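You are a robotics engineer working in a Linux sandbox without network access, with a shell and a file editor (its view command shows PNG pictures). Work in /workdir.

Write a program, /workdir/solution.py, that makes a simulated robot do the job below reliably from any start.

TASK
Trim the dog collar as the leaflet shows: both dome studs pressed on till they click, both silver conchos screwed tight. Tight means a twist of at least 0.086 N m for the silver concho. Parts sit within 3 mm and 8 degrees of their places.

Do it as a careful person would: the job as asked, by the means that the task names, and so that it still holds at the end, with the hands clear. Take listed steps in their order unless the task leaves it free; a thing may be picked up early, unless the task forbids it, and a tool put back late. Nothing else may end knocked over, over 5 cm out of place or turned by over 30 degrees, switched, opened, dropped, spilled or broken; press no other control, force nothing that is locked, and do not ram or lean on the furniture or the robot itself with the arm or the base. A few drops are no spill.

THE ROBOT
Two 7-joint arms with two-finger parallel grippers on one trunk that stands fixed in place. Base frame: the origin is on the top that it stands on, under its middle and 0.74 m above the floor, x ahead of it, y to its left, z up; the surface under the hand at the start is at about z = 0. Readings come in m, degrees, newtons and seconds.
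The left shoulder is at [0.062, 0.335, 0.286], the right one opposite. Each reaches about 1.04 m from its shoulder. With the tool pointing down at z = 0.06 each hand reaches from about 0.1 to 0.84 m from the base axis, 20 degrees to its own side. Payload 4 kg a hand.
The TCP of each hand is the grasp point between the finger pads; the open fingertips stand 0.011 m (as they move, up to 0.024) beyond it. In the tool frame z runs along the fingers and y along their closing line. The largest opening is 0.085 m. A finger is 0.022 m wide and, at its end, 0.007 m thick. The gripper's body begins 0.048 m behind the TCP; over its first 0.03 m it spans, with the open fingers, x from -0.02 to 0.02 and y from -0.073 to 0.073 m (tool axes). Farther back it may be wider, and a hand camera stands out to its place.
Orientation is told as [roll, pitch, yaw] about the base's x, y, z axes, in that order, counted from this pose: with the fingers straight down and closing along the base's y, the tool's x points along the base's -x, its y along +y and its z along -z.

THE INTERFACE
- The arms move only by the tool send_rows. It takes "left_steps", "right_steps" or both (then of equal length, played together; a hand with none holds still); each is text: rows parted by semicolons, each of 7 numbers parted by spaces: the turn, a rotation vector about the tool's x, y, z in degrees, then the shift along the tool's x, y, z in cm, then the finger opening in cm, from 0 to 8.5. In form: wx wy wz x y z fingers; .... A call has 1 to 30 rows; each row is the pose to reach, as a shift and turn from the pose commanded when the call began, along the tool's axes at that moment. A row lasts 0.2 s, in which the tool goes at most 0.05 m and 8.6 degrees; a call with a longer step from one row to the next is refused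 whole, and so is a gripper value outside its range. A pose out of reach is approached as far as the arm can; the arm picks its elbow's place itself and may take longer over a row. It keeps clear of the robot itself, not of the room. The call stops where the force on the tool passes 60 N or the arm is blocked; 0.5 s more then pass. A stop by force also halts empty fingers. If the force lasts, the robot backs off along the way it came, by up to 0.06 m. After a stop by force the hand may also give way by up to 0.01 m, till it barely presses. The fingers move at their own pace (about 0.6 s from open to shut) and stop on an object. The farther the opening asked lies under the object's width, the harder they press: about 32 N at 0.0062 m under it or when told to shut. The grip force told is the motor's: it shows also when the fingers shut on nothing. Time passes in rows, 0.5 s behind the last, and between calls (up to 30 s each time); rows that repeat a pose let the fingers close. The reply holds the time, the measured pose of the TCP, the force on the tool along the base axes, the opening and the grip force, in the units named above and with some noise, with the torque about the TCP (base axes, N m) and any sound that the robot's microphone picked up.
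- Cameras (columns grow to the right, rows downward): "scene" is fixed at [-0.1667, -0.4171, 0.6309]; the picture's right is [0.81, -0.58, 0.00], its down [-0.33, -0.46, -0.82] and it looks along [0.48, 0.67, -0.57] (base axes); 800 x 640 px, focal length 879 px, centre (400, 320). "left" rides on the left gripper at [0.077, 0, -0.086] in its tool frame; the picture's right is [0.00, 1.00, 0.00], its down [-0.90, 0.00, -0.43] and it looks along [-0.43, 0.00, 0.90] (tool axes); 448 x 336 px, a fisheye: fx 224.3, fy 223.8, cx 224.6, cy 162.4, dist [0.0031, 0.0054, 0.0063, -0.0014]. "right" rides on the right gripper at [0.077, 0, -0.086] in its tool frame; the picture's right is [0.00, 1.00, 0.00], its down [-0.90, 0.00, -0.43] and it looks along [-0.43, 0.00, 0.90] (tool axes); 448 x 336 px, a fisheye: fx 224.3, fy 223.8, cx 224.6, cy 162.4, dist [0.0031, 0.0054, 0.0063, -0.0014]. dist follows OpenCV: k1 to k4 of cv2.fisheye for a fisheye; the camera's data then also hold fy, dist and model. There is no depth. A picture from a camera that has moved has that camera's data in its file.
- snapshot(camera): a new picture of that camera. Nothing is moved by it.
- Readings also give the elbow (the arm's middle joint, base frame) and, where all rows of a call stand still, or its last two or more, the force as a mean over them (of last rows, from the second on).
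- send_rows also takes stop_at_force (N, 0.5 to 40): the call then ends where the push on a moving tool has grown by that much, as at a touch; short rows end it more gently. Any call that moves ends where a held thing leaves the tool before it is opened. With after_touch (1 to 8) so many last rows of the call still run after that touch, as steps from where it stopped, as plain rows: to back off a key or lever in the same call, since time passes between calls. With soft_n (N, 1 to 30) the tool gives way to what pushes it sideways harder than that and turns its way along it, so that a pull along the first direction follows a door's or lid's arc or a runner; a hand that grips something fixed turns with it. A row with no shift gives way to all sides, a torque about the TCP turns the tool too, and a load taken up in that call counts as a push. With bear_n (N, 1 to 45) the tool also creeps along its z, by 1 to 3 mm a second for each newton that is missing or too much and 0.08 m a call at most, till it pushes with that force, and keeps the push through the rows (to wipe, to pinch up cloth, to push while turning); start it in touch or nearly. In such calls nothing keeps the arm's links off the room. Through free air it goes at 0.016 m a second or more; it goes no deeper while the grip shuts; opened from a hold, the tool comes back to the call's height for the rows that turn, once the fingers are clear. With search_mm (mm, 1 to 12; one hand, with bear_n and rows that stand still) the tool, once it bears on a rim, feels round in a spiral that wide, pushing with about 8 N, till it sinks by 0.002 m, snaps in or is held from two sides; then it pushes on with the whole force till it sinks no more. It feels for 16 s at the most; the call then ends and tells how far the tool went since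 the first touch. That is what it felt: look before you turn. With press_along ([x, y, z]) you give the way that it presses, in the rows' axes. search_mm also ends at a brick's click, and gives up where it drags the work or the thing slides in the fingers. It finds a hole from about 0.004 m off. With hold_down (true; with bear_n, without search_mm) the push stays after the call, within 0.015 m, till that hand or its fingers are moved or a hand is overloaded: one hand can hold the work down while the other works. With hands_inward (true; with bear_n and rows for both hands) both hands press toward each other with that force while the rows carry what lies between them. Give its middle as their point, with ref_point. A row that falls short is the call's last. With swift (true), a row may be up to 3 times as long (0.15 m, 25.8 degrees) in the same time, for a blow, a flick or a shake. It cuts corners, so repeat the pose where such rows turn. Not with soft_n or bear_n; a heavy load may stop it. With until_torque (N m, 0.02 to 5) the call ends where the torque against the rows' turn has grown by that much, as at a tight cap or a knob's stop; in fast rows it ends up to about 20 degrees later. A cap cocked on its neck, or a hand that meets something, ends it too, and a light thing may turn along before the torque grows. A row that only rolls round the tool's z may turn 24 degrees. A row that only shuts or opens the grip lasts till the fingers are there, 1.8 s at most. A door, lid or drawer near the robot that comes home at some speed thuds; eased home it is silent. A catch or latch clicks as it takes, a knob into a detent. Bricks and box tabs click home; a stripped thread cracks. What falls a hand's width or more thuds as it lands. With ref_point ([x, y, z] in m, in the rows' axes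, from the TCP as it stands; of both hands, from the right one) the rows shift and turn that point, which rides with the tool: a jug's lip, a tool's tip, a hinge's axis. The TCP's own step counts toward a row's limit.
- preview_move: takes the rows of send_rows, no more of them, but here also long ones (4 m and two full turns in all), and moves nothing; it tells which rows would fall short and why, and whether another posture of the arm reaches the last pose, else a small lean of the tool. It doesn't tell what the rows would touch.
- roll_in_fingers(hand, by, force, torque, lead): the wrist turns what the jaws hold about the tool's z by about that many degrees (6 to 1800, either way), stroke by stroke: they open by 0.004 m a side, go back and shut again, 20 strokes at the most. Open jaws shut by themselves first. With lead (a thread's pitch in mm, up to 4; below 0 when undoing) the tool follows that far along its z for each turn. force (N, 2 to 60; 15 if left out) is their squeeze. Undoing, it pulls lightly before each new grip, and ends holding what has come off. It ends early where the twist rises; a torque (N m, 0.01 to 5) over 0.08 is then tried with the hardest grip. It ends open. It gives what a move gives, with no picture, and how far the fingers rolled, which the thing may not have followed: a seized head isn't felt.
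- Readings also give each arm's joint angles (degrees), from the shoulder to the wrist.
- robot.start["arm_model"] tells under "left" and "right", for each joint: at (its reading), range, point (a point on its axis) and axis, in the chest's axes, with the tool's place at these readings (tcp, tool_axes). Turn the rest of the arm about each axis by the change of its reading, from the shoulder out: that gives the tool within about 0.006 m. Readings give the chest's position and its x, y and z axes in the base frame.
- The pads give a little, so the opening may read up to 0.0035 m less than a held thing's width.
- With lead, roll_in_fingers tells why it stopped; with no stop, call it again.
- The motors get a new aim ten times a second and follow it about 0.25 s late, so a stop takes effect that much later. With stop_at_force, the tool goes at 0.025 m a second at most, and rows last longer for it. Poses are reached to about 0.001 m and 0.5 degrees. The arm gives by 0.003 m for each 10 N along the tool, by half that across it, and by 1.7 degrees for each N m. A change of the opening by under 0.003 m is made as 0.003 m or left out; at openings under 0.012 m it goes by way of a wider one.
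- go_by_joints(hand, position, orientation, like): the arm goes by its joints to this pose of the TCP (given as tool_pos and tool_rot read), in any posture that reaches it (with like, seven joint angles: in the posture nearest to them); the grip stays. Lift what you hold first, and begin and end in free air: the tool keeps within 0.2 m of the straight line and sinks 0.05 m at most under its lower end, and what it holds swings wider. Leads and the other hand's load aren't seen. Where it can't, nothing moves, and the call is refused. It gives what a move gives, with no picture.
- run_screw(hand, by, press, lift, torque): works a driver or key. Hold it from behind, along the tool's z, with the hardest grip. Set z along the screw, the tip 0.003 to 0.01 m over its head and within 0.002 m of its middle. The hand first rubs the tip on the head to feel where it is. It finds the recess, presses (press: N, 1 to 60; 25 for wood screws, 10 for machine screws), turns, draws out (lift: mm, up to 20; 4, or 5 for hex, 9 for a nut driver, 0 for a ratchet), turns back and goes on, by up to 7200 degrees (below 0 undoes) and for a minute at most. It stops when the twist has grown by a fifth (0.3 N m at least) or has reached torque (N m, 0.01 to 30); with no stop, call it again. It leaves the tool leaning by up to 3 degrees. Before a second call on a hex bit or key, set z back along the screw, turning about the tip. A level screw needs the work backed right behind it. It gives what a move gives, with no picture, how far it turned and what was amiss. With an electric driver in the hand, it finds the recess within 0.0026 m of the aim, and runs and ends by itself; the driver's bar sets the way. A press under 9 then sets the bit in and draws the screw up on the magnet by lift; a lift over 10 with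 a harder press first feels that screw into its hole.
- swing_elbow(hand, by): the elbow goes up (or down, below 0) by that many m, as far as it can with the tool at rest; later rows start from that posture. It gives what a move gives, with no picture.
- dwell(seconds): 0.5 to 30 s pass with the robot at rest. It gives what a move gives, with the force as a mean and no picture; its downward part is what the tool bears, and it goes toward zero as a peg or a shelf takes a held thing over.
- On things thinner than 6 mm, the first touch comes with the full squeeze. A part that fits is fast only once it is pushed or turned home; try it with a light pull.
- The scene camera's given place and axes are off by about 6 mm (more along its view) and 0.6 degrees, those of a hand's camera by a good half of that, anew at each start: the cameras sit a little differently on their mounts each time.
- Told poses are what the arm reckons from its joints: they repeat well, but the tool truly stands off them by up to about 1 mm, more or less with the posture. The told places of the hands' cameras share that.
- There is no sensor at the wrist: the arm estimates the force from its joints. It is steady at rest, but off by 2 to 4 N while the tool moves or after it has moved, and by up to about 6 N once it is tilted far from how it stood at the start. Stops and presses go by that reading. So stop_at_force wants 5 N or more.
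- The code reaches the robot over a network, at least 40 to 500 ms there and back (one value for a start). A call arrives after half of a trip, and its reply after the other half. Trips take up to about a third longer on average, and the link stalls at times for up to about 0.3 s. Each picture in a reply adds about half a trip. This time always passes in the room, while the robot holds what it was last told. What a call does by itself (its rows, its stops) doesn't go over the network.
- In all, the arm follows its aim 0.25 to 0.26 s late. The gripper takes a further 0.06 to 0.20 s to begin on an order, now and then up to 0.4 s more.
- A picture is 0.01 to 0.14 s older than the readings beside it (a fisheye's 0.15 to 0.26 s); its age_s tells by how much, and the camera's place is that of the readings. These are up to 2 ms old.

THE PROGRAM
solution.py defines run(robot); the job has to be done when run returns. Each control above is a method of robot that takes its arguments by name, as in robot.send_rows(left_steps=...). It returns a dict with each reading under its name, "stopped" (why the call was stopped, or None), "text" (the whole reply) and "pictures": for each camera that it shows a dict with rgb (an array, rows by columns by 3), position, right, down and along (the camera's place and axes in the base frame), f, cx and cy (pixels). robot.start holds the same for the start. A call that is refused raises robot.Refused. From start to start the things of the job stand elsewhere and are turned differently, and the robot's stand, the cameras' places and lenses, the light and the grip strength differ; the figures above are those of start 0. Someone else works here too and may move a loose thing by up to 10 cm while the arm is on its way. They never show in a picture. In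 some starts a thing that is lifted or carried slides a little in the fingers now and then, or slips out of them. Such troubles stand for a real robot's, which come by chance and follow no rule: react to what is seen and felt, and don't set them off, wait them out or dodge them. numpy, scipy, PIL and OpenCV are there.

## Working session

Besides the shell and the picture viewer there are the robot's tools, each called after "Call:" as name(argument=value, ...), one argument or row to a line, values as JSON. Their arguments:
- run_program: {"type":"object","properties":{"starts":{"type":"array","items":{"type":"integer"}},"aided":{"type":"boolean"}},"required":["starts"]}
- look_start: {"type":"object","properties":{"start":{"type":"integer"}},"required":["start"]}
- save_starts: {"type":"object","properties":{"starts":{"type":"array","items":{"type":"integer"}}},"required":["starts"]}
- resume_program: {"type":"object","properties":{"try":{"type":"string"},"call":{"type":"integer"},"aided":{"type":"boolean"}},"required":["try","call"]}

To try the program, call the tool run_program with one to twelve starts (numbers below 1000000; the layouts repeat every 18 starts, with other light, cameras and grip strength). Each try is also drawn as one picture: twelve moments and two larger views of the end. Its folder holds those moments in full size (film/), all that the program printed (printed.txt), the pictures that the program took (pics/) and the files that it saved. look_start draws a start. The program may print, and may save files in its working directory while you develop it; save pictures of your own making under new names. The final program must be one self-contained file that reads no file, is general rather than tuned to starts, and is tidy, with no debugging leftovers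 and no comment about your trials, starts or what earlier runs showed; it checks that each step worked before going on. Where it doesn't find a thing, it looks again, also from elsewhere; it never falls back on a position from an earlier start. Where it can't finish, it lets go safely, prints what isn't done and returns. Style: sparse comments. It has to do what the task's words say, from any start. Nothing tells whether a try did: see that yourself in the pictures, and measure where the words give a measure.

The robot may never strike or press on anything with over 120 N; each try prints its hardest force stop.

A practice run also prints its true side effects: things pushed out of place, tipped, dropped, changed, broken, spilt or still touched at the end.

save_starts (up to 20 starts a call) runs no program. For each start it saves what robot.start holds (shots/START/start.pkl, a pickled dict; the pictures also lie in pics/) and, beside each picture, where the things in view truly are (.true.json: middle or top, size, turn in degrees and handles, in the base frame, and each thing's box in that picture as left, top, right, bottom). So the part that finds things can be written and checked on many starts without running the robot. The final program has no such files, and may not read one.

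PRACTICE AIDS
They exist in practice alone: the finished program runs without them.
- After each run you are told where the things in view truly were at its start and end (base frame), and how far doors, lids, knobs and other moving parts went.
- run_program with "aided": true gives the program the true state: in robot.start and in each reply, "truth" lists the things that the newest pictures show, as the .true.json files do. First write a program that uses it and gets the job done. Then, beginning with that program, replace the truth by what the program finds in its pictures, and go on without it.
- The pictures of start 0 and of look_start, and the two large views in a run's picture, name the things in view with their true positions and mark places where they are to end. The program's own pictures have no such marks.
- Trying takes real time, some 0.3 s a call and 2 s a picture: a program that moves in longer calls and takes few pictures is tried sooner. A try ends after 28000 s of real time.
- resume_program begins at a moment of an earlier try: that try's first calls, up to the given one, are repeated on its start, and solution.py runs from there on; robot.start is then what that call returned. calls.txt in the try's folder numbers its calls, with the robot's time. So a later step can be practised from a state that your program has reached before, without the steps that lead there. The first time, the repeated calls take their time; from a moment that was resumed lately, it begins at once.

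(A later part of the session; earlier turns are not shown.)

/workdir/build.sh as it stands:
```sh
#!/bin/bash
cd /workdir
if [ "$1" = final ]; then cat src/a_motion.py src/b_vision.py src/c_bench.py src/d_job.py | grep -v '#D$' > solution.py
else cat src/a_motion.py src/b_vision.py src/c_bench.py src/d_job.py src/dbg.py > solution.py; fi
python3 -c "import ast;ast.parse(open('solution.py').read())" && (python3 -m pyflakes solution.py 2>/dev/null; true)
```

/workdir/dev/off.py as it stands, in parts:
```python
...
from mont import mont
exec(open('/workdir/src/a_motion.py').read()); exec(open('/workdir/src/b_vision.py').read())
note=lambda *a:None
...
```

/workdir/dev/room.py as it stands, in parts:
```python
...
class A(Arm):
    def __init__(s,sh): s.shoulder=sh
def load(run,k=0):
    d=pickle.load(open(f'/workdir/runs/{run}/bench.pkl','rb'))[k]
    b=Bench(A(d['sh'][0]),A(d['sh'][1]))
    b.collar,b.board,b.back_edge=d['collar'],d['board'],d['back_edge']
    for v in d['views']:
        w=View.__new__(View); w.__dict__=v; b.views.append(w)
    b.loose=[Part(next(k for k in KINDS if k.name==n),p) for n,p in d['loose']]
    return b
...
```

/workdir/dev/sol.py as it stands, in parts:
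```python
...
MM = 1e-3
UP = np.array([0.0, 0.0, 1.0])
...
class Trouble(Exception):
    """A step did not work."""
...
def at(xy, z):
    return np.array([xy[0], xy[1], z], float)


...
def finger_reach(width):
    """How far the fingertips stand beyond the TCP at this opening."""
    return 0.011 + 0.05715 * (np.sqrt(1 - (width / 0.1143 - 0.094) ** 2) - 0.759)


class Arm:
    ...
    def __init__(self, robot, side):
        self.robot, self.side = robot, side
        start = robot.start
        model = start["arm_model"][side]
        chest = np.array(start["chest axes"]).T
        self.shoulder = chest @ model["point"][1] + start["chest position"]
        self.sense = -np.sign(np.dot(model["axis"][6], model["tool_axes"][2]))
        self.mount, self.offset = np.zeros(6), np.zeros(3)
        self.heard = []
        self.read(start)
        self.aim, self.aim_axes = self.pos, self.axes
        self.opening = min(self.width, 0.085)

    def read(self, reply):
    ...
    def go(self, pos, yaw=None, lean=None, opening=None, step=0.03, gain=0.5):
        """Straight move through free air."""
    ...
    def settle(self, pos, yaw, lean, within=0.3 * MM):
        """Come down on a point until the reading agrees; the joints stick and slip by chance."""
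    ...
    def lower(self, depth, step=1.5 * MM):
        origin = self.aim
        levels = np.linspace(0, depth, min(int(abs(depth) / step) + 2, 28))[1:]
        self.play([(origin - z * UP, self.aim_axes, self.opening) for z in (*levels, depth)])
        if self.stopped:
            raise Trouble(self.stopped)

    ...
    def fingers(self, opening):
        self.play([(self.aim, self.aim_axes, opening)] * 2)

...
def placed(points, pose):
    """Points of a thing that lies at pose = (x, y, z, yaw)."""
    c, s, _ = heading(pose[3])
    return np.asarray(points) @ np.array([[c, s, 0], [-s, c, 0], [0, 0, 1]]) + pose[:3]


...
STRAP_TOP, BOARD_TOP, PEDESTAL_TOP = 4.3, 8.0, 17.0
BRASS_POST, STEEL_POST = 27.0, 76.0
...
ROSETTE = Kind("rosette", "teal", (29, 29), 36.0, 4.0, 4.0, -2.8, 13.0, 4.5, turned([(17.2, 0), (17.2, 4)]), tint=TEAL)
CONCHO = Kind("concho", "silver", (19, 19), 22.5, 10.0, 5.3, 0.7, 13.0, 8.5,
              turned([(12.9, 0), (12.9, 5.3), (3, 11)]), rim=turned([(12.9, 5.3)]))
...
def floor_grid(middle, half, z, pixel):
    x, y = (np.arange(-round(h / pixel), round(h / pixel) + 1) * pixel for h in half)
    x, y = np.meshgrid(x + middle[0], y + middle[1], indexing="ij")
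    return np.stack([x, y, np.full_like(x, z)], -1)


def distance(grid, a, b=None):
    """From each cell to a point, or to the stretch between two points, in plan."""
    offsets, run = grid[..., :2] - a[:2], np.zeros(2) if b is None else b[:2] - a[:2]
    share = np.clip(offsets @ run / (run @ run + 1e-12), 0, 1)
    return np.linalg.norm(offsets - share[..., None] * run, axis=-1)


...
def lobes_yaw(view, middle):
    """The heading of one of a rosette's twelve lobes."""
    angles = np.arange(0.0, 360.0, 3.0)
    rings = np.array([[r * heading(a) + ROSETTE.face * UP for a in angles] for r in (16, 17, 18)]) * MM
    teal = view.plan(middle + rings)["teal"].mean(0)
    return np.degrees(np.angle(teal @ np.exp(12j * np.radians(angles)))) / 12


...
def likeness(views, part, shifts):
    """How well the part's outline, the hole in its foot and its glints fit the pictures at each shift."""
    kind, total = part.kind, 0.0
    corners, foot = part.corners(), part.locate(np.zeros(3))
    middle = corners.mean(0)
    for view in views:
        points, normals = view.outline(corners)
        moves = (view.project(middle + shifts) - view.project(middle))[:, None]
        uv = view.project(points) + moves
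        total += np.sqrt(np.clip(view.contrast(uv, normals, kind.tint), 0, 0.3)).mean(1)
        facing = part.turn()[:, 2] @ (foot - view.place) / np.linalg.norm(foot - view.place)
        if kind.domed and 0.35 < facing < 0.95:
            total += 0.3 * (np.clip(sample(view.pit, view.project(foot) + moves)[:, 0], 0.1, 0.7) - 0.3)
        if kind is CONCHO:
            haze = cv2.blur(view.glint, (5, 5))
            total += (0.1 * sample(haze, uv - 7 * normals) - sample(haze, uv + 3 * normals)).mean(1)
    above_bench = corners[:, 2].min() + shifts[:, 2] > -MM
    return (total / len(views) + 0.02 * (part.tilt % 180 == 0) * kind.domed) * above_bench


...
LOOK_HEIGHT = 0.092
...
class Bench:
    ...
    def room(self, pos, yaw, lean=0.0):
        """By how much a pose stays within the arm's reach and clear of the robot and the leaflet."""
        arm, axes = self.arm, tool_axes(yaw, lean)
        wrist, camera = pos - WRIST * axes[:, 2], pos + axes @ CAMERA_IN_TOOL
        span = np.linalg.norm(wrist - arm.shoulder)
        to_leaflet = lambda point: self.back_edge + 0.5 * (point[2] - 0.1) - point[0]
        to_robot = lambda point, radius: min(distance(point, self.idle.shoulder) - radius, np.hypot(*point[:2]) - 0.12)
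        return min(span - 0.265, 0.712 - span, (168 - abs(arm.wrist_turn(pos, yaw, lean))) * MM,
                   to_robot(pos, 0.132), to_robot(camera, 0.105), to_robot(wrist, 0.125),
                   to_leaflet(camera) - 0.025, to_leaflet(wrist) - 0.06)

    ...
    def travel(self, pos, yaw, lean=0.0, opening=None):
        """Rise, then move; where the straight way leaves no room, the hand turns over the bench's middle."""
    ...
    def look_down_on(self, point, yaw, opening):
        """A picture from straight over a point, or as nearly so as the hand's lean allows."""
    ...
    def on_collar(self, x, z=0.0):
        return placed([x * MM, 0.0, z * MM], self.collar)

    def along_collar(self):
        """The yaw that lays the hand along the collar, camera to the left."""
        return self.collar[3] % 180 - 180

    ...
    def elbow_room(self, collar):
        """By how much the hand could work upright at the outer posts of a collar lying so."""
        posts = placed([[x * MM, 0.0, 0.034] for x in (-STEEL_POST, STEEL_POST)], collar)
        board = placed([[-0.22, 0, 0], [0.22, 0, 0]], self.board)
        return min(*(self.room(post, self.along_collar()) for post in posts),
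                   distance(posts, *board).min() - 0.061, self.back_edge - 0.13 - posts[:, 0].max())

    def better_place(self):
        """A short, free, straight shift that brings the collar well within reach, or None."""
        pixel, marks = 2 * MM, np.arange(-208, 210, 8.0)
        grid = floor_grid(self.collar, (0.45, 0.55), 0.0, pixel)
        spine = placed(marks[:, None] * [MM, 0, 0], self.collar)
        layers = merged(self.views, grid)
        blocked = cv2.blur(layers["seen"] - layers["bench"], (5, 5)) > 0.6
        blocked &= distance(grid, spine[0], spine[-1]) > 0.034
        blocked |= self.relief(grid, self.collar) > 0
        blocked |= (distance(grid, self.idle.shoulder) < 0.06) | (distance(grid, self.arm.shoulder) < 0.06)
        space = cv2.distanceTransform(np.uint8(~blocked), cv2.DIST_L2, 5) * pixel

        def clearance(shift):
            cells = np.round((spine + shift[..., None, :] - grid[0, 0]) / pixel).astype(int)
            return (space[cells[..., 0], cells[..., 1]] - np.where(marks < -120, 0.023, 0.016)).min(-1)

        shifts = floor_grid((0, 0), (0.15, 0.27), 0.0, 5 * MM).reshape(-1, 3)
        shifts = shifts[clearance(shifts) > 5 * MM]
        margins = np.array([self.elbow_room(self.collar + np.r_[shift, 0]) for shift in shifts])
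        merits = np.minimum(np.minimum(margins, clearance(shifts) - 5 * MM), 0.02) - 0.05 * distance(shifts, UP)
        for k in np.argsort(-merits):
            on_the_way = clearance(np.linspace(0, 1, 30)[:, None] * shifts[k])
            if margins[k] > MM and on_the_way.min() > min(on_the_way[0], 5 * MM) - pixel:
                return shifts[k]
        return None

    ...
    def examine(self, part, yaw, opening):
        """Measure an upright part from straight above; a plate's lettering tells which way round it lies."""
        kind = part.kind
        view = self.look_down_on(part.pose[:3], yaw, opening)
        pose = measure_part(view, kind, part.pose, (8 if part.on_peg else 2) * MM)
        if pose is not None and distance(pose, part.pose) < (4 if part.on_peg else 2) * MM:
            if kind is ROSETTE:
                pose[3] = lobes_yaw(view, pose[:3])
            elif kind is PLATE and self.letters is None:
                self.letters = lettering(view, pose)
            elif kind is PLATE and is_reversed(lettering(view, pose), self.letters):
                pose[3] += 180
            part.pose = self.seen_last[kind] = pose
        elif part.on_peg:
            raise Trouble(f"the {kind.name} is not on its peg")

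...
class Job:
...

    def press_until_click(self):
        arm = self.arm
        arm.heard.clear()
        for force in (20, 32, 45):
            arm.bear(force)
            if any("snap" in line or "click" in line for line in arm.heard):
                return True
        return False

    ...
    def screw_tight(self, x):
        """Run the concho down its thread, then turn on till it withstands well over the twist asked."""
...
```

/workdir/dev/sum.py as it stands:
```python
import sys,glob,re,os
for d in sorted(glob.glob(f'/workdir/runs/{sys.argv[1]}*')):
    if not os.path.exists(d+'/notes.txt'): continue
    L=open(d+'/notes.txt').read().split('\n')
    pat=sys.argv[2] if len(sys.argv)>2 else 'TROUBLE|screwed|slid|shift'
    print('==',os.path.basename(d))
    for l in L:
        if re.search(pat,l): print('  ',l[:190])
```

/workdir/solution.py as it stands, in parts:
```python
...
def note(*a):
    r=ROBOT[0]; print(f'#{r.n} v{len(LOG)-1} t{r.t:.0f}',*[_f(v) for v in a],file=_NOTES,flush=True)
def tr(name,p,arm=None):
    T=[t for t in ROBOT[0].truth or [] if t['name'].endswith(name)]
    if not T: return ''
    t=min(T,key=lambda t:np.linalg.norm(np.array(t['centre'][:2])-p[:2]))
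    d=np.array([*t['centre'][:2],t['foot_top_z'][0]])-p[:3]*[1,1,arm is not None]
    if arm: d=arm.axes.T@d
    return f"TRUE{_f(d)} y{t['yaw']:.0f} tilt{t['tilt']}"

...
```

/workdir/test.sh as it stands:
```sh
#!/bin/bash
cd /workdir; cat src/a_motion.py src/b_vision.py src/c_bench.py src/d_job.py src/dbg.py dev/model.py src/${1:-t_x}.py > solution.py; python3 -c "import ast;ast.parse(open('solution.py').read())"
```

```bash
cd /workdir && python3 - <<'E'
import pickle,glob,numpy as np
for d in sorted(glob.glob('runs/046*')):
    C=pickle.load(open(d+'/calls.pkl','rb')); seq={}
    for n,name,tag,kw,r in C:
        T=r.get('truth') or []
        col=[t for t in T if t['name']=='dog collar']
        if not col: continue
        for t in T:
            if 'rosette' in t['name'] and t['centre'][2]<0.008:
                side=t['centre'][1]>col[0]['centre'][1]
                v=(t['yaw']-col[0]['yaw']+90)%180-90
                s=seq.setdefault(side,[])
                if not s or abs(s[-1][1]-v)>1.5: s.append((n,v))
    print(d[-8:],seq)
E
python3 - <<'E'
p='/workdir/src/a_motion.py'; s=open(p).read()
s=s.replace('''        self.shoulder = chest @ model["point"][1] + start["chest position"]
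''','''        self.column, self.shoulder = (chest @ point + start["chest position"] for point in model["point"][:2])
''')
open(p,'w').write(s)
p='/workdir/src/c_bench.py'; s=open(p).read()
s=s.replace('min(distance(point, self.idle.shoulder) - radius,','min(distance(point, self.idle.column) - radius,')
s=s.replace('to_robot(pos, 0.132)','to_robot(pos, 0.131)')
s=s.replace('(distance(grid, self.idle.shoulder) < 0.06) | (distance(grid, self.arm.shoulder) < 0.06)','(distance(grid, self.idle.column) < 0.06) | (distance(grid, self.arm.column) < 0.06)')
s=s.replace('np.arange(-208, 210, 8.0)','np.arange(-200, 210, 8.0)')
s=s.replace('shifts = floor_grid((0, 0), (0.15, 0.27), 0.0, 5 * MM).reshape(-1, 3)','shifts = floor_grid((0, 0), (0.3, 0.27), 0.0, 5 * MM).reshape(-1, 3) * [0.5, 1, 1]')
s=s.replace('0.02) - 0.05 * distance(shifts, UP)','0.02) - 0.025 * distance(shifts, UP)')
open(p,'w').write(s)
p='/workdir/src/d_job.py'; s=open(p).read()
s=s.replace('''    def press_until_click(self):''','''    def square_rosette(self, x):
        """Turn a rosette on its post till its lobes stand square to the collar."""
        arm, bench = self.arm, self.bench
        for _ in range(3):
            view = bench.look_down_on(bench.on_collar(x), bench.along_collar(), 0.06)
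            skew = (lobes_yaw(view, bench.on_collar(x, ROSETTE.seat)) - bench.collar[3] + 15) % 30 - 15
            note("skew", skew, tr("rosette", bench.on_collar(x)), tr("collar", bench.collar))  #D
            if abs(skew) < 4:
                return
            yaw = bench.along_collar() + skew - 15 * np.sign(skew)
            place = bench.on_collar(x, STRAP_TOP + 0.8) + finger_reach(ROSETTE.width * MM) * UP
            bench.travel(at(place, LOOK_HEIGHT), yaw, 0.0, 0.043)
            arm.settle(place + 0.008 * UP, yaw, 0.0, 0.5 * MM)
            arm.lower(arm.pos[2] - place[2])
            arm.fingers(0.032)
            arm.go(arm.aim, yaw - skew)
            arm.fingers(0.043)
        raise Trouble("the rosette stands askew")

    def press_until_click(self):''')
s=s.replace('''        if kind is CONCHO:
            self.screw_tight(x)
''','''        if kind is ROSETTE:
            self.square_rosette(x)
        if kind is CONCHO:
            self.screw_tight(x)
''')
open(p,'w').write(s)
E
cd /workdir && ./build.sh final && cp solution.py dev/sol.py && sed -i 's/def __init__(s,sh): s.shoulder=sh/def __init__(s,sh): s.shoulder=sh; s.column=np.array([0.06,0.33*np.sign(sh[1]),0.157])/' dev/room.py && python3 - <<'E'
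import sys,time; sys.path.insert(0,'/workdir/dev')
from room import *
for r in (325,343,361,379,340,358,376,394):
    for k in (0,1):
        b=load(f'048_start{r}',k); t=time.time(); s=b.better_place()
        print(r,s,round(1e3*b.elbow_room(b.collar+np.r_[s,0]),1),'%.1fs'%(time.time()-t))
E
```

```text
start308 {True: [(156, 0.0)], False: [(190, 1.0), (319, -1.0), (350, 2.0)]}
start312 {True: [(154, 0.0), (246, 2.0), (267, 4.0)], False: [(185, 0.0)]}
start313 {True: [(155, 0.0)], False: [(186, 0.0)]}
start317 {True: [(162, 14.0), (253, 16.0)], False: [(192, 0.0), (339, -2.0), (342, -4.0), (350, -2.0)]}
start321 {True: [(158, 0.0)], False: [(188, 0.0)]}
start323 {False: [(168, -1.0)], True: [(197, 0.0), (329, -3.0), (394, -5.0)]}
325 [ 0.0125 -0.06    0.    ] 3.1 0.4s
325 [ 0.0125 -0.06    0.    ] 3.1 0.4s
343 [ 0.01 -0.06  0.  ] 3.7 0.4s
343 [ 0.01 -0.06  0.  ] 3.7 0.4s
361 [ 0.01 -0.13  0.  ] 4.6 0.4s
361 [ 0.0125 -0.06    0.    ] 3.0 0.4s
379 [ 0.01 -0.06  0.  ] 3.3 0.4s
379 [ 0.01 -0.06  0.  ] 3.1 0.4s
340 [ 0.0175 -0.13    0.    ] 20.9 0.6s
340 [ 0.0175 -0.13    0.    ] 20.6 0.6s
358 [ 0.0175 -0.13    0.    ] 21.1 0.6s
358 [ 0.0175 -0.13    0.    ] 21.5 0.6s
376 [ 0.0175 -0.13    0.    ] 21.2 0.6s
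376 [ 0.0175 -0.13    0.    ] 21.1 0.6s
394 [ 0.0175 -0.13    0.    ] 20.8 0.6s
394 [ 0.0175 -0.13    0.    ] 20.9 0.6s
```

```bash
cd /workdir && python3 - <<'E'
p='/workdir/src/c_bench.py'; s=open(p).read()
s=s.replace('0.02) - 0.025 * distance(shifts, UP)','0.02) - 0.015 * distance(shifts, UP)')
s=s.replace('''could work upright at the outer posts of a collar lying so."""
        posts = placed([[x * MM, 0.0, 0.034] for x in (-STEEL_POST, STEEL_POST)], collar)''','''could work upright at the posts of a collar lying so."""
        posts = placed([[x * MM, 0.0, 0.034] for x in (-STEEL_POST, -BRASS_POST, BRASS_POST, STEEL_POST)], collar)''')
open(p,'w').write(s)
E
./build.sh final && cp solution.py dev/sol.py && python3 - <<'E'
import sys,time; sys.path.insert(0,'/workdir/dev')
from room import *
for r in (325,343,361,379,340,358):
    for k in (0,1):
        b=load(f'048_start{r}',k); t=time.time(); s=b.better_place()
        print(r,s,round(1e3*b.elbow_room(b.collar+np.r_[s,0]),1),'%.1fs'%(time.time()-t))
E
cat src/t_off.py src/t_fault.py | head -60; cat > src/t_skew.py <<'E'

_put = Job.put_on
def _p(self, x):
    if self.hold.kind is ROSETTE:
        err = [9.0, -14.0, 6.0, -8.0][(int(self.arm.robot.start["right_tool_pos"][0] * 1e4) + (x > 0)) % 4]
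        along = self.bench.along_collar
        over = self.bring_over
        self.bring_over = lambda x: over(x) + err
        try: return _put(self, x)
        finally: del self.bring_over
    return _put(self, x)
Job.put_on = _p
E
./test.sh t_skew
```

```text
325 [ 0.0125 -0.065   0.    ] 3.1 0.5s
325 [ 0.0125 -0.065   0.    ] 3.0 0.5s
343 [ 0.01  -0.125  0.   ] 5.0 0.6s
343 [ 0.01  -0.125  0.   ] 5.1 0.5s
361 [ 0.01 -0.13  0.  ] 4.6 0.5s
361 [ 0.01 -0.13  0.  ] 4.6 0.5s
379 [ 0.01  -0.125  0.   ] 4.7 0.5s
379 [ 0.01  -0.125  0.   ] 4.6 0.5s
340 [ 0.0175 -0.13    0.    ] 20.9 0.8s
340 [ 0.0175 -0.13    0.    ] 20.6 0.9s
358 [ 0.0175 -0.13    0.    ] 21.1 0.9s
358 [ 0.0175 -0.13    0.    ] 21.5 0.8s

ORDER[:] = [(ROSETTE, STEEL_POST), (CONCHO, STEEL_POST), (ROSETTE, -STEEL_POST), (CONCHO, -STEEL_POST)]
_fp = Job.find_post
DONE = set()
def fp(self, x, yaw):
    if self.hold.kind is CONCHO and x not in DONE:
        DONE.add(x)
        rng = np.random.default_rng(int(self.bench.collar[0] * 1e7))
        a = rng.uniform(0, 360); r = 1.8 if x > 0 else 2.8
        off = r * MM * heading(a)
        self.hold.foot = self.hold.foot + self.arm.axes.T @ off
        note('INJECT', r, wrap(a - yaw))
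    _fp(self, x, yaw)
    note('after', tr(self.hold.kind.name, self.bench.on_collar(x)), tr('collar', self.bench.collar))
Job.find_post = fp
def st(self, x):
    arm, bench = self.arm, self.bench
    place = bench.on_collar(x, CONCHO.seat + 1.4) + finger_reach(CONCHO.width * MM) * UP
    middle = arm.azimuth(place) - 180
    yaws = [a for a in np.arange(middle + 60, middle - 100, -5) if bench.room(place, a) > 0]
    yaw, span = yaws[0], min(yaws[0] - yaws[-1], 120)
    bench.travel(at(place, LOOK_HEIGHT), yaw, 0.0, 0.036)
    arm.settle(place + 0.012 * UP, yaw, 0.0, 0.5 * MM)
    arm.lower(arm.pos[2] - place[2], step=3 * MM)
    for _ in range(6): self.stroke(place, yaw, span, LIGHT_GRIP)
    note('top', self.feel_top(CONCHO, x) * 1e3)
Job.screw_tight = st

_carry, _bring = Job.carry, Job.bring_over
FAULT = dict(rng=None, n={})
def bring(self, x):
    arm, bench, hold = self.arm, self.bench, self.hold
    if FAULT['rng'] is None: FAULT['rng'] = np.random.default_rng(int(bench.collar[0] * 1e7))
    rng, key = FAULT['rng'], (hold.kind.name, x)
    FAULT['n'][key] = FAULT['n'].get(key, 0) + 1
    if FAULT['n'][key] == 1 and rng.random() < P_DROP[hold.kind.name]:
        f = rng.choice([rng.uniform(0, 1), rng.uniform(0, 1), rng.uniform(0.1, .45), 1.0])
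        point = self.foot() + f * (bench.on_collar(x) - self.foot()) + rng.normal(0, .002, 3)
        self.carry(point, arm.yaw if f < .9 or hold.kind is not PLATE else wrap(bench.collar[3] - hold.twist))
        lean = rng.choice([0, 50, 62]) if hold.kind.domed and .1 < f < .9 else 0
        pos = at(point - tool_axes(-90., lean) @ hold.foot, arm.pos[2] + .004)
        if lean and bench.room(pos, -90., lean) > 0 and point[1] > bench.board[1] - .14: arm.go(pos, -90., lean)
        arm.fingers((hold.grip.width + 10) * MM); arm.fingers(0.0)
        note('INJECT', key, f, lean, self.foot())
        arm.rise(.07); arm.go(arm.aim, lean=0.)
        raise Trouble('injected')
    return _bring(self, x)
Job.bring_over = bring
P_DROP = dict(plate=1, stud=1, rosette=.6, concho=1)
Job.screw_tight = lambda self, x: note('top', self.feel_top(CONCHO, x) * 1e3)
```

Call:
run_program(
  starts=[325,379,317,326,340],
  aided=true,
)

```text
start 325: the program ran to its end; ended at 971 s after 476 calls; force stops 0; side effects: none; picture: runs/050_start325/film.png
truly, at the start (base frame, m): dog collar middle [0.181, 0.339, 0.006], turned 90.0 degrees; brass plate middle [0.257, 0.29, 0.018], turned -90.0 degrees; leather rosette middle [0.258, 0.485, 0.019], turned -90.0 degrees; leather rosette middle [0.256, 0.157, 0.019], turned -90.0 degrees; silver concho middle [0.257, 0.42, 0.022], turned 90.0 degrees; dome stud middle [0.257, 0.367, 0.022], turned 90.0 degrees; silver concho middle [0.256, 0.095, 0.022], turned 90.0 degrees; dome stud middle [0.257, 0.213, 0.022], turned 90.0 degrees; collar leaflet middle [0.422, 0.262, 0.133], turned -84.0 degrees; maul head middle [0.27, -0.095, 0.031], turned -90.0 degrees; peg board middle [0.257, 0.293, 0.01], turned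 -90.0 degrees; leather ring middle [0.18, -0.04, 0.006], turned -90.0 degrees; maul leaflet middle [0.469, -0.25, 0.133], turned -90.0 degrees; leather ring middle [0.18, -0.11, 0.006], turned -90.0 degrees; leather ring middle [0.11, -0.04, 0.006], turned -90.0 degrees
truly, at the end (base frame, m): dog collar middle [0.196, 0.28, 0.006], turned 85.0 degrees; brass plate middle [0.196, 0.283, 0.006], turned 85.0 degrees; leather rosette middle [0.203, 0.359, 0.006], turned -95.0 degrees; leather rosette middle [0.191, 0.207, 0.006], turned -89.0 degrees; silver concho middle [0.202, 0.359, 0.014], turned 179.0 degrees; dome stud middle [0.199, 0.31, 0.013], turned 84.0 degrees; silver concho middle [0.19, 0.207, 0.014], turned 173.0 degrees; dome stud middle [0.194, 0.256, 0.013], turned 86.0 degrees; peg board middle [0.257, 0.293, 0.01], turned -90.0 degrees; collar leaflet middle [0.422, 0.262, 0.133], turned -84.0 degrees; leather ring middle [0.18, -0.04, 0.006], turned -90.0 degrees; leather ring middle [0.11, -0.04, 0.006], turned -90.0 degrees; maul head middle [0.27, -0.095, 0.031], turned -90.0 degrees; leather ring middle [0.18, -0.11, 0.006], turned -90.0 degrees
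Looking again: the plate is not on its peg
The collar is trimmed.

start 379: the program ran to its end; ended at 1348 s after 678 calls; force stops 0; side effects: none; picture: runs/050_start379/film.png
truly, at the start (base frame, m): dog collar middle [0.18, 0.339, 0.006], turned 90.0 degrees; brass plate middle [0.257, 0.29, 0.018], turned -90.0 degrees; leather rosette middle [0.257, 0.485, 0.019], turned -90.0 degrees; leather rosette middle [0.256, 0.157, 0.019], turned -90.0 degrees; silver concho middle [0.257, 0.42, 0.022], turned 90.0 degrees; dome stud middle [0.257, 0.367, 0.022], turned 90.0 degrees; silver concho middle [0.256, 0.095, 0.022], turned 90.0 degrees; dome stud middle [0.256, 0.213, 0.022], turned 90.0 degrees; maul head middle [0.27, -0.095, 0.031], turned -90.0 degrees; collar leaflet middle [0.421, 0.263, 0.133], turned -84.0 degrees; leather ring middle [0.18, -0.04, 0.006], turned -90.0 degrees; maul leaflet middle [0.469, -0.25, 0.133], turned -90.0 degrees; leather ring middle [0.18, -0.11, 0.006], turned -90.0 degrees; leather ring middle [0.11, -0.04, 0.006], turned -90.0 degrees; peg board middle [0.257, 0.293, 0.01], turned -90.0 degrees; leather ring middle [0.11, -0.11, 0.006], turned -90.0 degrees
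truly, at the end (base frame, m): dog collar middle [0.199, 0.215, 0.006], turned 88.0 degrees; brass plate middle [0.199, 0.219, 0.006], turned 88.0 degrees; leather rosette middle [0.201, 0.295, 0.006], turned -151.0 degrees; leather rosette middle [0.197, 0.142, 0.006], turned -92.0 degrees; silver concho middle [0.201, 0.294, 0.014], turned -167.0 degrees; dome stud middle [0.2, 0.245, 0.013], turned 87.0 degrees; silver concho middle [0.196, 0.142, 0.014], turned -180.0 degrees; dome stud middle [0.198, 0.191, 0.013], turned 87.0 degrees; peg board middle [0.257, 0.293, 0.01], turned -90.0 degrees; leather ring middle [0.18, -0.04, 0.006], turned -90.0 degrees; collar leaflet middle [0.421, 0.263, 0.133], turned -84.0 degrees; leather ring middle [0.11, -0.04, 0.006], turned -90.0 degrees; maul head middle [0.27, -0.095, 0.031], turned -90.0 degrees; leather ring middle [0.18, -0.11, 0.006], turned -90.0 degrees; leather ring middle [0.11, -0.11, 0.006], turned -90.0 degrees
Looking again: the rosette does not go onto its post
Looking again: the right arm fell short (stopped in row 3 (right hand): the held thing left the tool; the commanded pose is now the measured one)
The collar is trimmed.

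start 317: the program ran to its end; ended at 814 s after 422 calls; force stops 0; side effects: none; picture: runs/050_start317/film.png
truly, at the start (base frame, m): dog collar middle [0.289, 0.07, 0.006], turned 79.0 degrees; brass plate middle [0.408, 0.054, 0.018], turned -90.0 degrees; leather rosette middle [0.407, 0.249, 0.019], turned -90.0 degrees; leather rosette middle [0.408, -0.079, 0.019], turned -90.0 degrees; silver concho middle [0.408, 0.184, 0.022], turned 90.0 degrees; dome stud middle [0.408, 0.131, 0.022], turned 90.0 degrees; silver concho middle [0.408, -0.141, 0.022], turned 90.0 degrees; dome stud middle [0.408, -0.023, 0.022], turned 90.0 degrees; collar leaflet middle [0.585, 0.145, 0.133], turned -82.0 degrees; peg board middle [0.408, 0.056, 0.01], turned -90.0 degrees; maul head middle [0.42, -0.295, 0.031], turned -90.0 degrees; leather ring middle [0.33, -0.24, 0.006], turned -90.0 degrees; leather ring middle [0.26, -0.24, 0.006], turned -90.0 degrees; leather ring middle [0.33, -0.31, 0.006], turned -90.0 degrees; leather ring middle [0.26, -0.31, 0.006], turned -90.0 degrees
truly, at the end (base frame, m): dog collar middle [0.293, 0.073, 0.006], turned 75.0 degrees; brass plate middle [0.294, 0.077, 0.006], turned 75.0 degrees; leather rosette middle [0.315, 0.149, 0.006], turned -97.0 degrees; leather rosette middle [0.274, 0.003, 0.006], turned -106.0 degrees; silver concho middle [0.314, 0.15, 0.014], turned 164.0 degrees; dome stud middle [0.301, 0.102, 0.013], turned 74.0 degrees; silver concho middle [0.274, 0.003, 0.014], turned 165.0 degrees; dome stud middle [0.287, 0.05, 0.013], turned 75.0 degrees; peg board middle [0.408, 0.056, 0.01], turned -90.0 degrees; leather ring middle [0.26, -0.24, 0.006], turned -90.0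 degrees; leather ring middle [0.33, -0.24, 0.006], turned -90.0 degrees; collar leaflet middle [0.585, 0.145, 0.133], turned -82.0 degrees; leather ring middle [0.26, -0.31, 0.006], turned -90.0 degrees; maul head middle [0.42, -0.295, 0.031], turned -90.0 degrees; leather ring middle [0.33, -0.31, 0.006], turned -90.0 degrees
The collar is trimmed.

start 326: the program ran to its end; ended at 958 s after 445 calls; force stops 0; side effects: none; picture: runs/050_start326/film.png
truly, at the start (base frame, m): dog collar middle [0.192, 0.2, 0.006], turned 92.0 degrees; brass plate middle [0.305, 0.078, 0.018], turned -90.0 degrees; leather rosette middle [0.305, 0.273, 0.019], turned -90.0 degrees; leather rosette middle [0.305, -0.055, 0.019], turned -90.0 degrees; silver concho middle [0.305, 0.208, 0.022], turned 90.0 degrees; dome stud middle [0.305, 0.155, 0.022], turned 90.0 degrees; silver concho middle [0.305, -0.117, 0.022], turned 90.0 degrees; dome stud middle [0.305, 0.001, 0.022], turned 90.0 degrees; collar leaflet middle [0.462, 0.093, 0.133], turned -92.0 degrees; peg board middle [0.305, 0.08, 0.01], turned -90.0 degrees
truly, at the end (base frame, m): dog collar middle [0.199, 0.201, 0.006], turned 91.0 degrees; brass plate middle [0.199, 0.205, 0.006], turned 91.0 degrees; leather rosette middle [0.197, 0.28, 0.006], turned -88.0 degrees; leather rosette middle [0.201, 0.128, 0.006], turned -88.0 degrees; silver concho middle [0.197, 0.28, 0.014], turned -175.0 degrees; dome stud middle [0.198, 0.231, 0.013], turned 91.0 degrees; silver concho middle [0.2, 0.128, 0.014], turned -164.0 degrees; dome stud middle [0.199, 0.177, 0.013], turned 91.0 degrees; peg board middle [0.306, 0.08, 0.01], turned -90.0 degrees; collar leaflet middle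 [0.462, 0.093, 0.133], turned -92.0 degrees; leather ring middle [0.23, -0.24, 0.006], turned -90.0 degrees; leather ring middle [0.16, -0.24, 0.006], turned -90.0 degrees
The collar is trimmed.

start 340: the program ran to its end; ended at 778 s after 440 calls; force stops 0; side effects: none; picture: runs/050_start340/film.png
truly, at the start (base frame, m): dog collar middle [0.206, 0.396, 0.006], turned -82.0 degrees; brass plate middle [0.352, 0.265, 0.018], turned -87.0 degrees; leather rosette middle [0.34, 0.46, 0.019], turned -87.0 degrees; leather rosette middle [0.359, 0.132, 0.019], turned -87.0 degrees; silver concho middle [0.344, 0.395, 0.022], turned 93.0 degrees; dome stud middle [0.347, 0.342, 0.022], turned 93.0 degrees; silver concho middle [0.363, 0.071, 0.022], turned 93.0 degrees; dome stud middle [0.356, 0.188, 0.022], turned 93.0 degrees; collar leaflet middle [0.521, 0.203, 0.133], turned -88.0 degrees; peg board middle [0.351, 0.268, 0.01], turned -87.0 degrees; maul head middle [0.32, -0.095, 0.031], turned -90.0 degrees; leather ring middle [0.23, -0.04, 0.006], turned -90.0 degrees; maul leaflet middle [0.519, -0.25, 0.133], turned -90.0 degrees; leather ring middle [0.23, -0.11, 0.006], turned -90.0 degrees; leather ring middle [0.16, -0.04, 0.006], turned -90.0 degrees
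truly, at the end (base frame, m): dog collar middle [0.222, 0.268, 0.006], turned -83.0 degrees; brass plate middle [0.223, 0.265, 0.006], turned -83.0 degrees; leather rosette middle [0.214, 0.34, 0.006], turned -82.0 degrees; leather rosette middle [0.231, 0.189, 0.006], turned -82.0 degrees; silver concho middle [0.214, 0.34, 0.014], turned -164.0 degrees; dome stud middle [0.22, 0.291, 0.013], turned 96.0 degrees; silver concho middle [0.232, 0.189, 0.014], turned -162.0 degrees; dome stud middle [0.226, 0.238, 0.013], turned 95.0 degrees; peg board middle [0.352, 0.268, 0.01], turned -87.0 degrees; collar leaflet middle [0.521, 0.203, 0.133], turned -88.0 degrees; leather ring middle [0.23, -0.04, 0.006], turned -90.0 degrees
The collar is trimmed.
```

```bash
cd /workdir && python3 dev/sum.py 050 'skew|TROUBLE|slid|screwed|FITTED rosette' | cut -c1-200; python3 - <<'E'
import pickle,glob,numpy as np
for d in sorted(glob.glob('runs/050*')):
    C=pickle.load(open(d+'/calls.pkl','rb')); seq={}
    for n,name,tag,kw,r in C:
        T=r.get('truth') or []
        col=[t for t in T if t['name']=='dog collar']
        if not col: continue
        for t in T:
            if 'rosette' in t['name'] and t['centre'][2]<0.008:
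                side=t['centre'][1]>col[0]['centre'][1]
                v=(t['yaw']-col[0]['yaw']+90)%180-90
                s=seq.setdefault(side,[])
                if not s or abs(s[-1][1]-v)>1.5: s.append((n,v))
    print(d[-8:],seq)
E
```

```text
== 050_start317
   #160 v30 t264 skew 5.31 TRUE[0.9 -1.57 5] y-95 tilt0 TRUE[0.36 -3.96 -1] y79 tilt0
   #170 v31 t280 skew 0.46 TRUE[-0.1 -0.57 5] y-101 tilt0 TRUE[-0.64 -3.96 -1] y79 tilt0
   #174 v31 t289 FITTED rosette 76.00 TRUE[-0.1 -0.57 5] y-101 tilt0
   #202 v37 t329 skew -14.08 TRUE[-0.29 -0.76 5] y-115 tilt0 TRUE[-0.57 -4.4 -1] y79 tilt0
   #212 v38 t345 skew -0.0737 TRUE[0.71 -1.76 5] y-101 tilt0 TRUE[-0.57 -4.4 -1] y79 tilt0
   #216 v38 t354 FITTED rosette -76.00 TRUE[-0.29 -1.76 5] y-101 tilt0
   #317 v43 t578 screwed [0.21, 0.14, 0.21, -0.06] -0.85
   #418 v48 t804 screwed [0.25, 0.11, 0.18, 0.03] -0.63
== 050_start325
   #33 v9 t68 slid [192.3 280.7 0 90.0] 0.0031 TRUE[0.7 -6.7 -1] y90 tilt0
   #39 v11 t80 TROUBLE the plate is not on its peg
   #212 v45 t387 skew -7.92 TRUE[0.05 -2.26 5] y-98 tilt0 TRUE[-0.01 -5.26 -1] y90 tilt0
   #222 v46 t404 skew 0.0324 TRUE[0.05 -1.26 5] y-90 tilt0 TRUE[-0.01 -5.26 -1] y90 tilt0
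   #226 v46 t414 FITTED rosette 76.00 TRUE[-0.95 -1.26 5] y-90 tilt0
   #255 v52 t458 skew 5.86 TRUE[-0.03 -1.99 5] y-84 tilt0 TRUE[0.09 -4.99 -1] y90 tilt0
   #266 v53 t476 skew 0.0697 TRUE[-0.03 -1.99 5] y-90 tilt0 TRUE[0.09 -4.99 -1] y90 tilt0
   #270 v53 t486 FITTED rosette -76.00 TRUE[-0.03 -1.99 5] y-90 tilt0
   #371 v58 t726 screwed [0.16, -0.03, 0.21, 0.14] -0.24
   #472 v63 t960 screwed [0.18, 0.08, 0.16, 0.14] -0.32
== 050_start326
   #160 v30 t299 skew -7.59 TRUE[-0.28 -0.28 5] y-96 tilt0 TRUE[-0.07 -3.33 -1] y92 tilt0
   #170 v31 t319 skew -0.44 TRUE[-0.28 -0.28 5] y-89 tilt0 TRUE[-0.07 -3.33 -1] y92 tilt0
   #174 v31 t330 FITTED rosette 76.00 TRUE[-0.28 -0.28 5] y-89 tilt0
   #229 v37 t430 skew 5.23 TRUE[-1.55 -0.48 5] y-82 tilt0 TRUE[-0.78 -3.43 -1] y92 tilt0
   #239 v38 t448 skew 0.39 TRUE[-0.55 -0.48 5] y-88 tilt0 TRUE[-0.78 -3.43 -1] y92 tilt0
   #243 v38 t458 FITTED rosette -76.00 TRUE[-0.55 0.52 5] y-88 tilt0
   #340 v43 t692 screwed [0.13, 0.09, 0.15, 0.06] -0.62
   #441 v48 t948 screwed [0.15, 0.16, 0.05, 0.13] -0.84
== 050_start340
   #35 v10 t64 slid [223.1 262.8 0 -81.5] 0.0212 TRUE[-0.12 3.25 -1] y-82 tilt0
   #166 v31 t242 skew 5.92 TRUE[-0.29 0.23 5] y-75 tilt0 TRUE[-1.14 3.05 -1] y-81 tilt0
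   #177 v32 t258 skew 0.77 TRUE[-0.29 0.23 5] y-81 tilt0 TRUE[-1.14 3.05 -1] y-81 tilt0
   #181 v32 t267 FITTED rosette 76.00 TRUE[-0.29 -0.77 5] y-81 tilt0
   #229 v38 t335 skew 0.0752 TRUE[-0.57 -0.86 5] y-81 tilt0 TRUE[-0.86 3.3 -1] y-81 tilt0
   #233 v38 t343 FITTED rosette -76.00 TRUE[-0.57 -0.86 5] y-81 tilt0
   #333 v43 t550 screwed [0.12, 0.11, 0.04, 0.11, 0.17] -0.64
   #436 v48 t769 screwed [0.2, -0.01, 0.1, 0.15] -0.66
== 050_start379
   #33 v9 t68 slid [190.7 218.9 0 90.0] 0.0045 TRUE[0.29 -4.9 -1] y90 tilt0
   #207 v28 t370 TROUBLE the rosette does not go onto its post
   #272 v46 t496 TROUBLE the right arm fell short (stopped in row 3 (right hand): the held thing left the tool; the commanded pose is now the measured one)
   #384 v73 t701 skew -14.38 TRUE[-1.11 0.12 5] y-165 tilt0 TRUE[-0.81 -2.88 -1] y90 tilt0
   #395 v74 t720 skew 0.97 TRUE[-0.11 0.12 5] y-149 tilt0 TRUE[0.19 -2.88 -1] y90 tilt0
   #399 v74 t729 FITTED rosette 76.00 TRUE[-0.11 0.12 5] y-149 tilt0
   #448 v84 t814 skew 9.00 TRUE[-0.55 0.41 5] y-81 tilt0 TRUE[-0.96 -2.59 -1] y90 tilt0
   #458 v85 t831 skew 0.27 TRUE[0.45 0.41 5] y-90 tilt0 TRUE[0.04 -3.59 -1] y90 tilt0
   #462 v85 t841 FITTED rosette -76.00 TRUE[-0.55 0.41 5] y-90 tilt0
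   #571 v90 t1092 screwed [0.12, 0.04, 0.07, 0.09, 0.1, 0.17] -0.55
   #674 v95 t1337 screwed [0.15, 0.11, 0.16, 0.06] -0.55
start317 {True: [(154, 6.0), (166, 0.0), (260, 3.0), (275, 5.0), (284, 7.0), (296, 9.0)], False: [(196, -14.0), (208, 0.0)]}
start325 {True: [(206, -8.0), (218, 0.0)], False: [(248, 6.0), (262, 0.0), (421, 2.0), (430, 4.0), (443, 6.0)]}
start326 {True: [(154, -8.0), (166, -1.0), (316, 1.0)], False: [(223, 6.0), (235, 0.0), (382, 2.0), (420, 0.0)]}
start340 {False: [(159, 6.0), (173, 0.0), (373, 2.0)], True: [(223, 0.0), (373, 2.0)]}
start379 {False: [(218, -90.0), (333, -77.0), (442, 9.0), (454, 0.0)], True: [(377, -75.0), (391, -59.0)]}
```

```bash
cd /workdir && python3 - <<'E'
import pickle,glob,numpy as np,collections
tot=collections.Counter()
for d in sorted(glob.glob('runs/050*')+glob.glob('runs/046*')):
    C=pickle.load(open(d+'/calls.pkl','rb'))
    def state(r):
        T=r.get('truth') or []
        col=[t for t in T if t['name']=='dog collar']; ro=[t for t in T if 'rosette' in t['name']]
        if not col or not ro or 'right_tool_pos' not in r: return None
        t=min(ro,key=lambda t:np.hypot(*(np.array(t['centre'][:2])-r['right_tool_pos'][:2])))
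        return t['yaw'],col[0]['yaw']
    per=collections.Counter()
    for i,(n,name,tag,kw,r) in enumerate(C):
        if kw.get('until_torque'):
            S=[state(C[j][4]) for j in (i-2,i-1,i,i+1)]
            if None in S: continue
            for k,ph in enumerate(('back','turn','open')):
                dr=(S[k+1][0]-S[k][0]+90)%180-90; dc=(S[k+1][1]-S[k][1]+90)%180-90
                per[ph]+=dr-dc; per['c_'+ph]+=dc
            if d.endswith('050_start317') and n<312: print(n,[s for s in S[1:]],[round(C[j][4]['right_tool_pos'][2]*1e3,1) for j in (i-1,i,i+1)],[C[j][4]['right_force'][2] for j in (i-1,i,i+1)])
    print(d[-12:],dict(per))
E
```

```text
046_start308 {'back': 4.0, 'c_back': -3.0, 'turn': -1.0, 'c_turn': 0.0, 'open': 0.0, 'c_open': 0.0}
046_start312 {'back': 1.0, 'c_back': 0.0, 'turn': 3.0, 'c_turn': 0.0, 'open': 0.0, 'c_open': 0.0}
046_start313 {'back': 0.0, 'c_back': 1.0, 'turn': 1.0, 'c_turn': -4.0, 'open': -1.0, 'c_open': 0.0}
046_start317 {'back': 3.0, 'c_back': -1.0, 'turn': -3.0, 'c_turn': -6.0, 'open': -1.0, 'c_open': 0.0}
046_start321 {'back': 3.0, 'c_back': -4.0, 'turn': -3.0, 'c_turn': 3.0, 'open': 0.0, 'c_open': 0.0}
046_start323 {'back': -1.0, 'c_back': -1.0, 'turn': -2.0, 'c_turn': -1.0, 'open': 2.0, 'c_open': 0.0}
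249 [(-101.0, 79.0), (-101.0, 79.0), (-101.0, 79.0)] [33.0, 32.5, 32.5] [9.0, 8.0, 1.1]
252 [(-101.0, 79.0), (-101.0, 79.0), (-101.0, 79.0)] [33.4, 32.4, 32.3] [10.5, 7.4, 0.0]
255 [(-100.0, 79.0), (-100.0, 79.0), (-100.0, 79.0)] [33.7, 32.7, 32.7] [8.7, 7.3, 0.1]
258 [(-100.0, 79.0), (-100.0, 79.0), (-100.0, 79.0)] [33.2, 32.6, 32.6] [8.8, 8.1, 0.1]
261 [(-98.0, 79.0), (-97.0, 80.0), (-97.0, 80.0)] [33.4, 32.7, 32.7] [10.0, 10.0, 0.8]
264 [(-97.0, 79.0), (-97.0, 79.0), (-98.0, 79.0)] [33.8, 32.6, 32.1] [9.0, 7.3, 0.0]
267 [(-98.0, 79.0), (-97.0, 80.0), (-97.0, 80.0)] [33.6, 32.7, 32.7] [10.2, 8.6, 0.8]
270 [(-97.0, 79.0), (-97.0, 79.0), (-97.0, 79.0)] [33.4, 32.5, 32.5] [7.4, 7.0, -0.4]
273 [(-97.0, 79.0), (-97.0, 79.0), (-97.0, 79.0)] [33.5, 32.7, 32.7] [8.1, 6.9, 0.0]
276 [(-96.0, 79.0), (-96.0, 79.0), (-96.0, 79.0)] [33.8, 32.5, 32.5] [9.9, 8.6, 1.2]
279 [(-96.0, 79.0), (-96.0, 79.0), (-96.0, 79.0)] [33.9, 32.5, 32.6] [9.7, 8.0, 0.7]
282 [(-95.0, 79.0), (-95.0, 79.0), (-95.0, 79.0)] [33.6, 32.6, 32.6] [10.3, 7.6, 0.6]
285 [(-94.0, 79.0), (-94.0, 79.0), (-94.0, 79.0)] [33.4, 32.6, 32.6] [10.3, 6.9, 0.7]
288 [(-94.0, 79.0), (-94.0, 79.0), (-94.0, 79.0)] [32.9, 32.6, 32.6] [7.8, 8.0, 0.9]
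291 [(-93.0, 79.0), (-93.0, 79.0), (-93.0, 79.0)] [33.4, 32.7, 32.7] [7.7, 7.9, 0.6]
294 [(-93.0, 79.0), (-93.0, 79.0), (-93.0, 79.0)] [33.2, 32.8, 32.7] [6.7, 7.9, 0.8]
297 [(-92.0, 79.0), (-92.0, 79.0), (-92.0, 79.0)] [33.5, 32.6, 32.5] [7.1, 6.9, -0.4]
300 [(-92.0, 79.0), (-92.0, 79.0), (-92.0, 79.0)] [33.6, 33.1, 33.1] [9.3, 10.3, 1.2]
303 [(-92.0, 79.0), (-92.0, 79.0), (-92.0, 79.0)] [33.6, 32.7, 32.6] [7.2, 8.5, 1.3]
306 [(-92.0, 79.0), (-92.0, 79.0), (-92.0, 79.0)] [33.1, 32.6, 32.6] [7.1, 6.4, 0.4]
309 [(-92.0, 79.0), (-92.0, 79.0), (-92.0, 79.0)] [33.3, 32.6, 32.5] [8.2, 6.7, 0.7]
050_start317 {'back': 11.0, 'c_back': -2.0, 'turn': -1.0, 'c_turn': -2.0, 'open': -2.0, 'c_open': 0.0}
050_start325 {'back': 3.0, 'c_back': 1.0, 'turn': 3.0, 'c_turn': -6.0, 'open': 0.0, 'c_open': 0.0}
050_start326 {'back': -2.0, 'c_back': 4.0, 'turn': 7.0, 'c_turn': -7.0, 'open': -2.0, 'c_open': 0.0}
050_start340 {'back': 7.0, 'c_back': -5.0, 'turn': -4.0, 'c_turn': 3.0, 'open': -2.0, 'c_open': 0.0}
050_start379 {'back': 0.0, 'c_back': 1.0, 'turn': -1.0, 'c_turn': -3.0, 'open': 0.0, 'c_open': 0.0}
```

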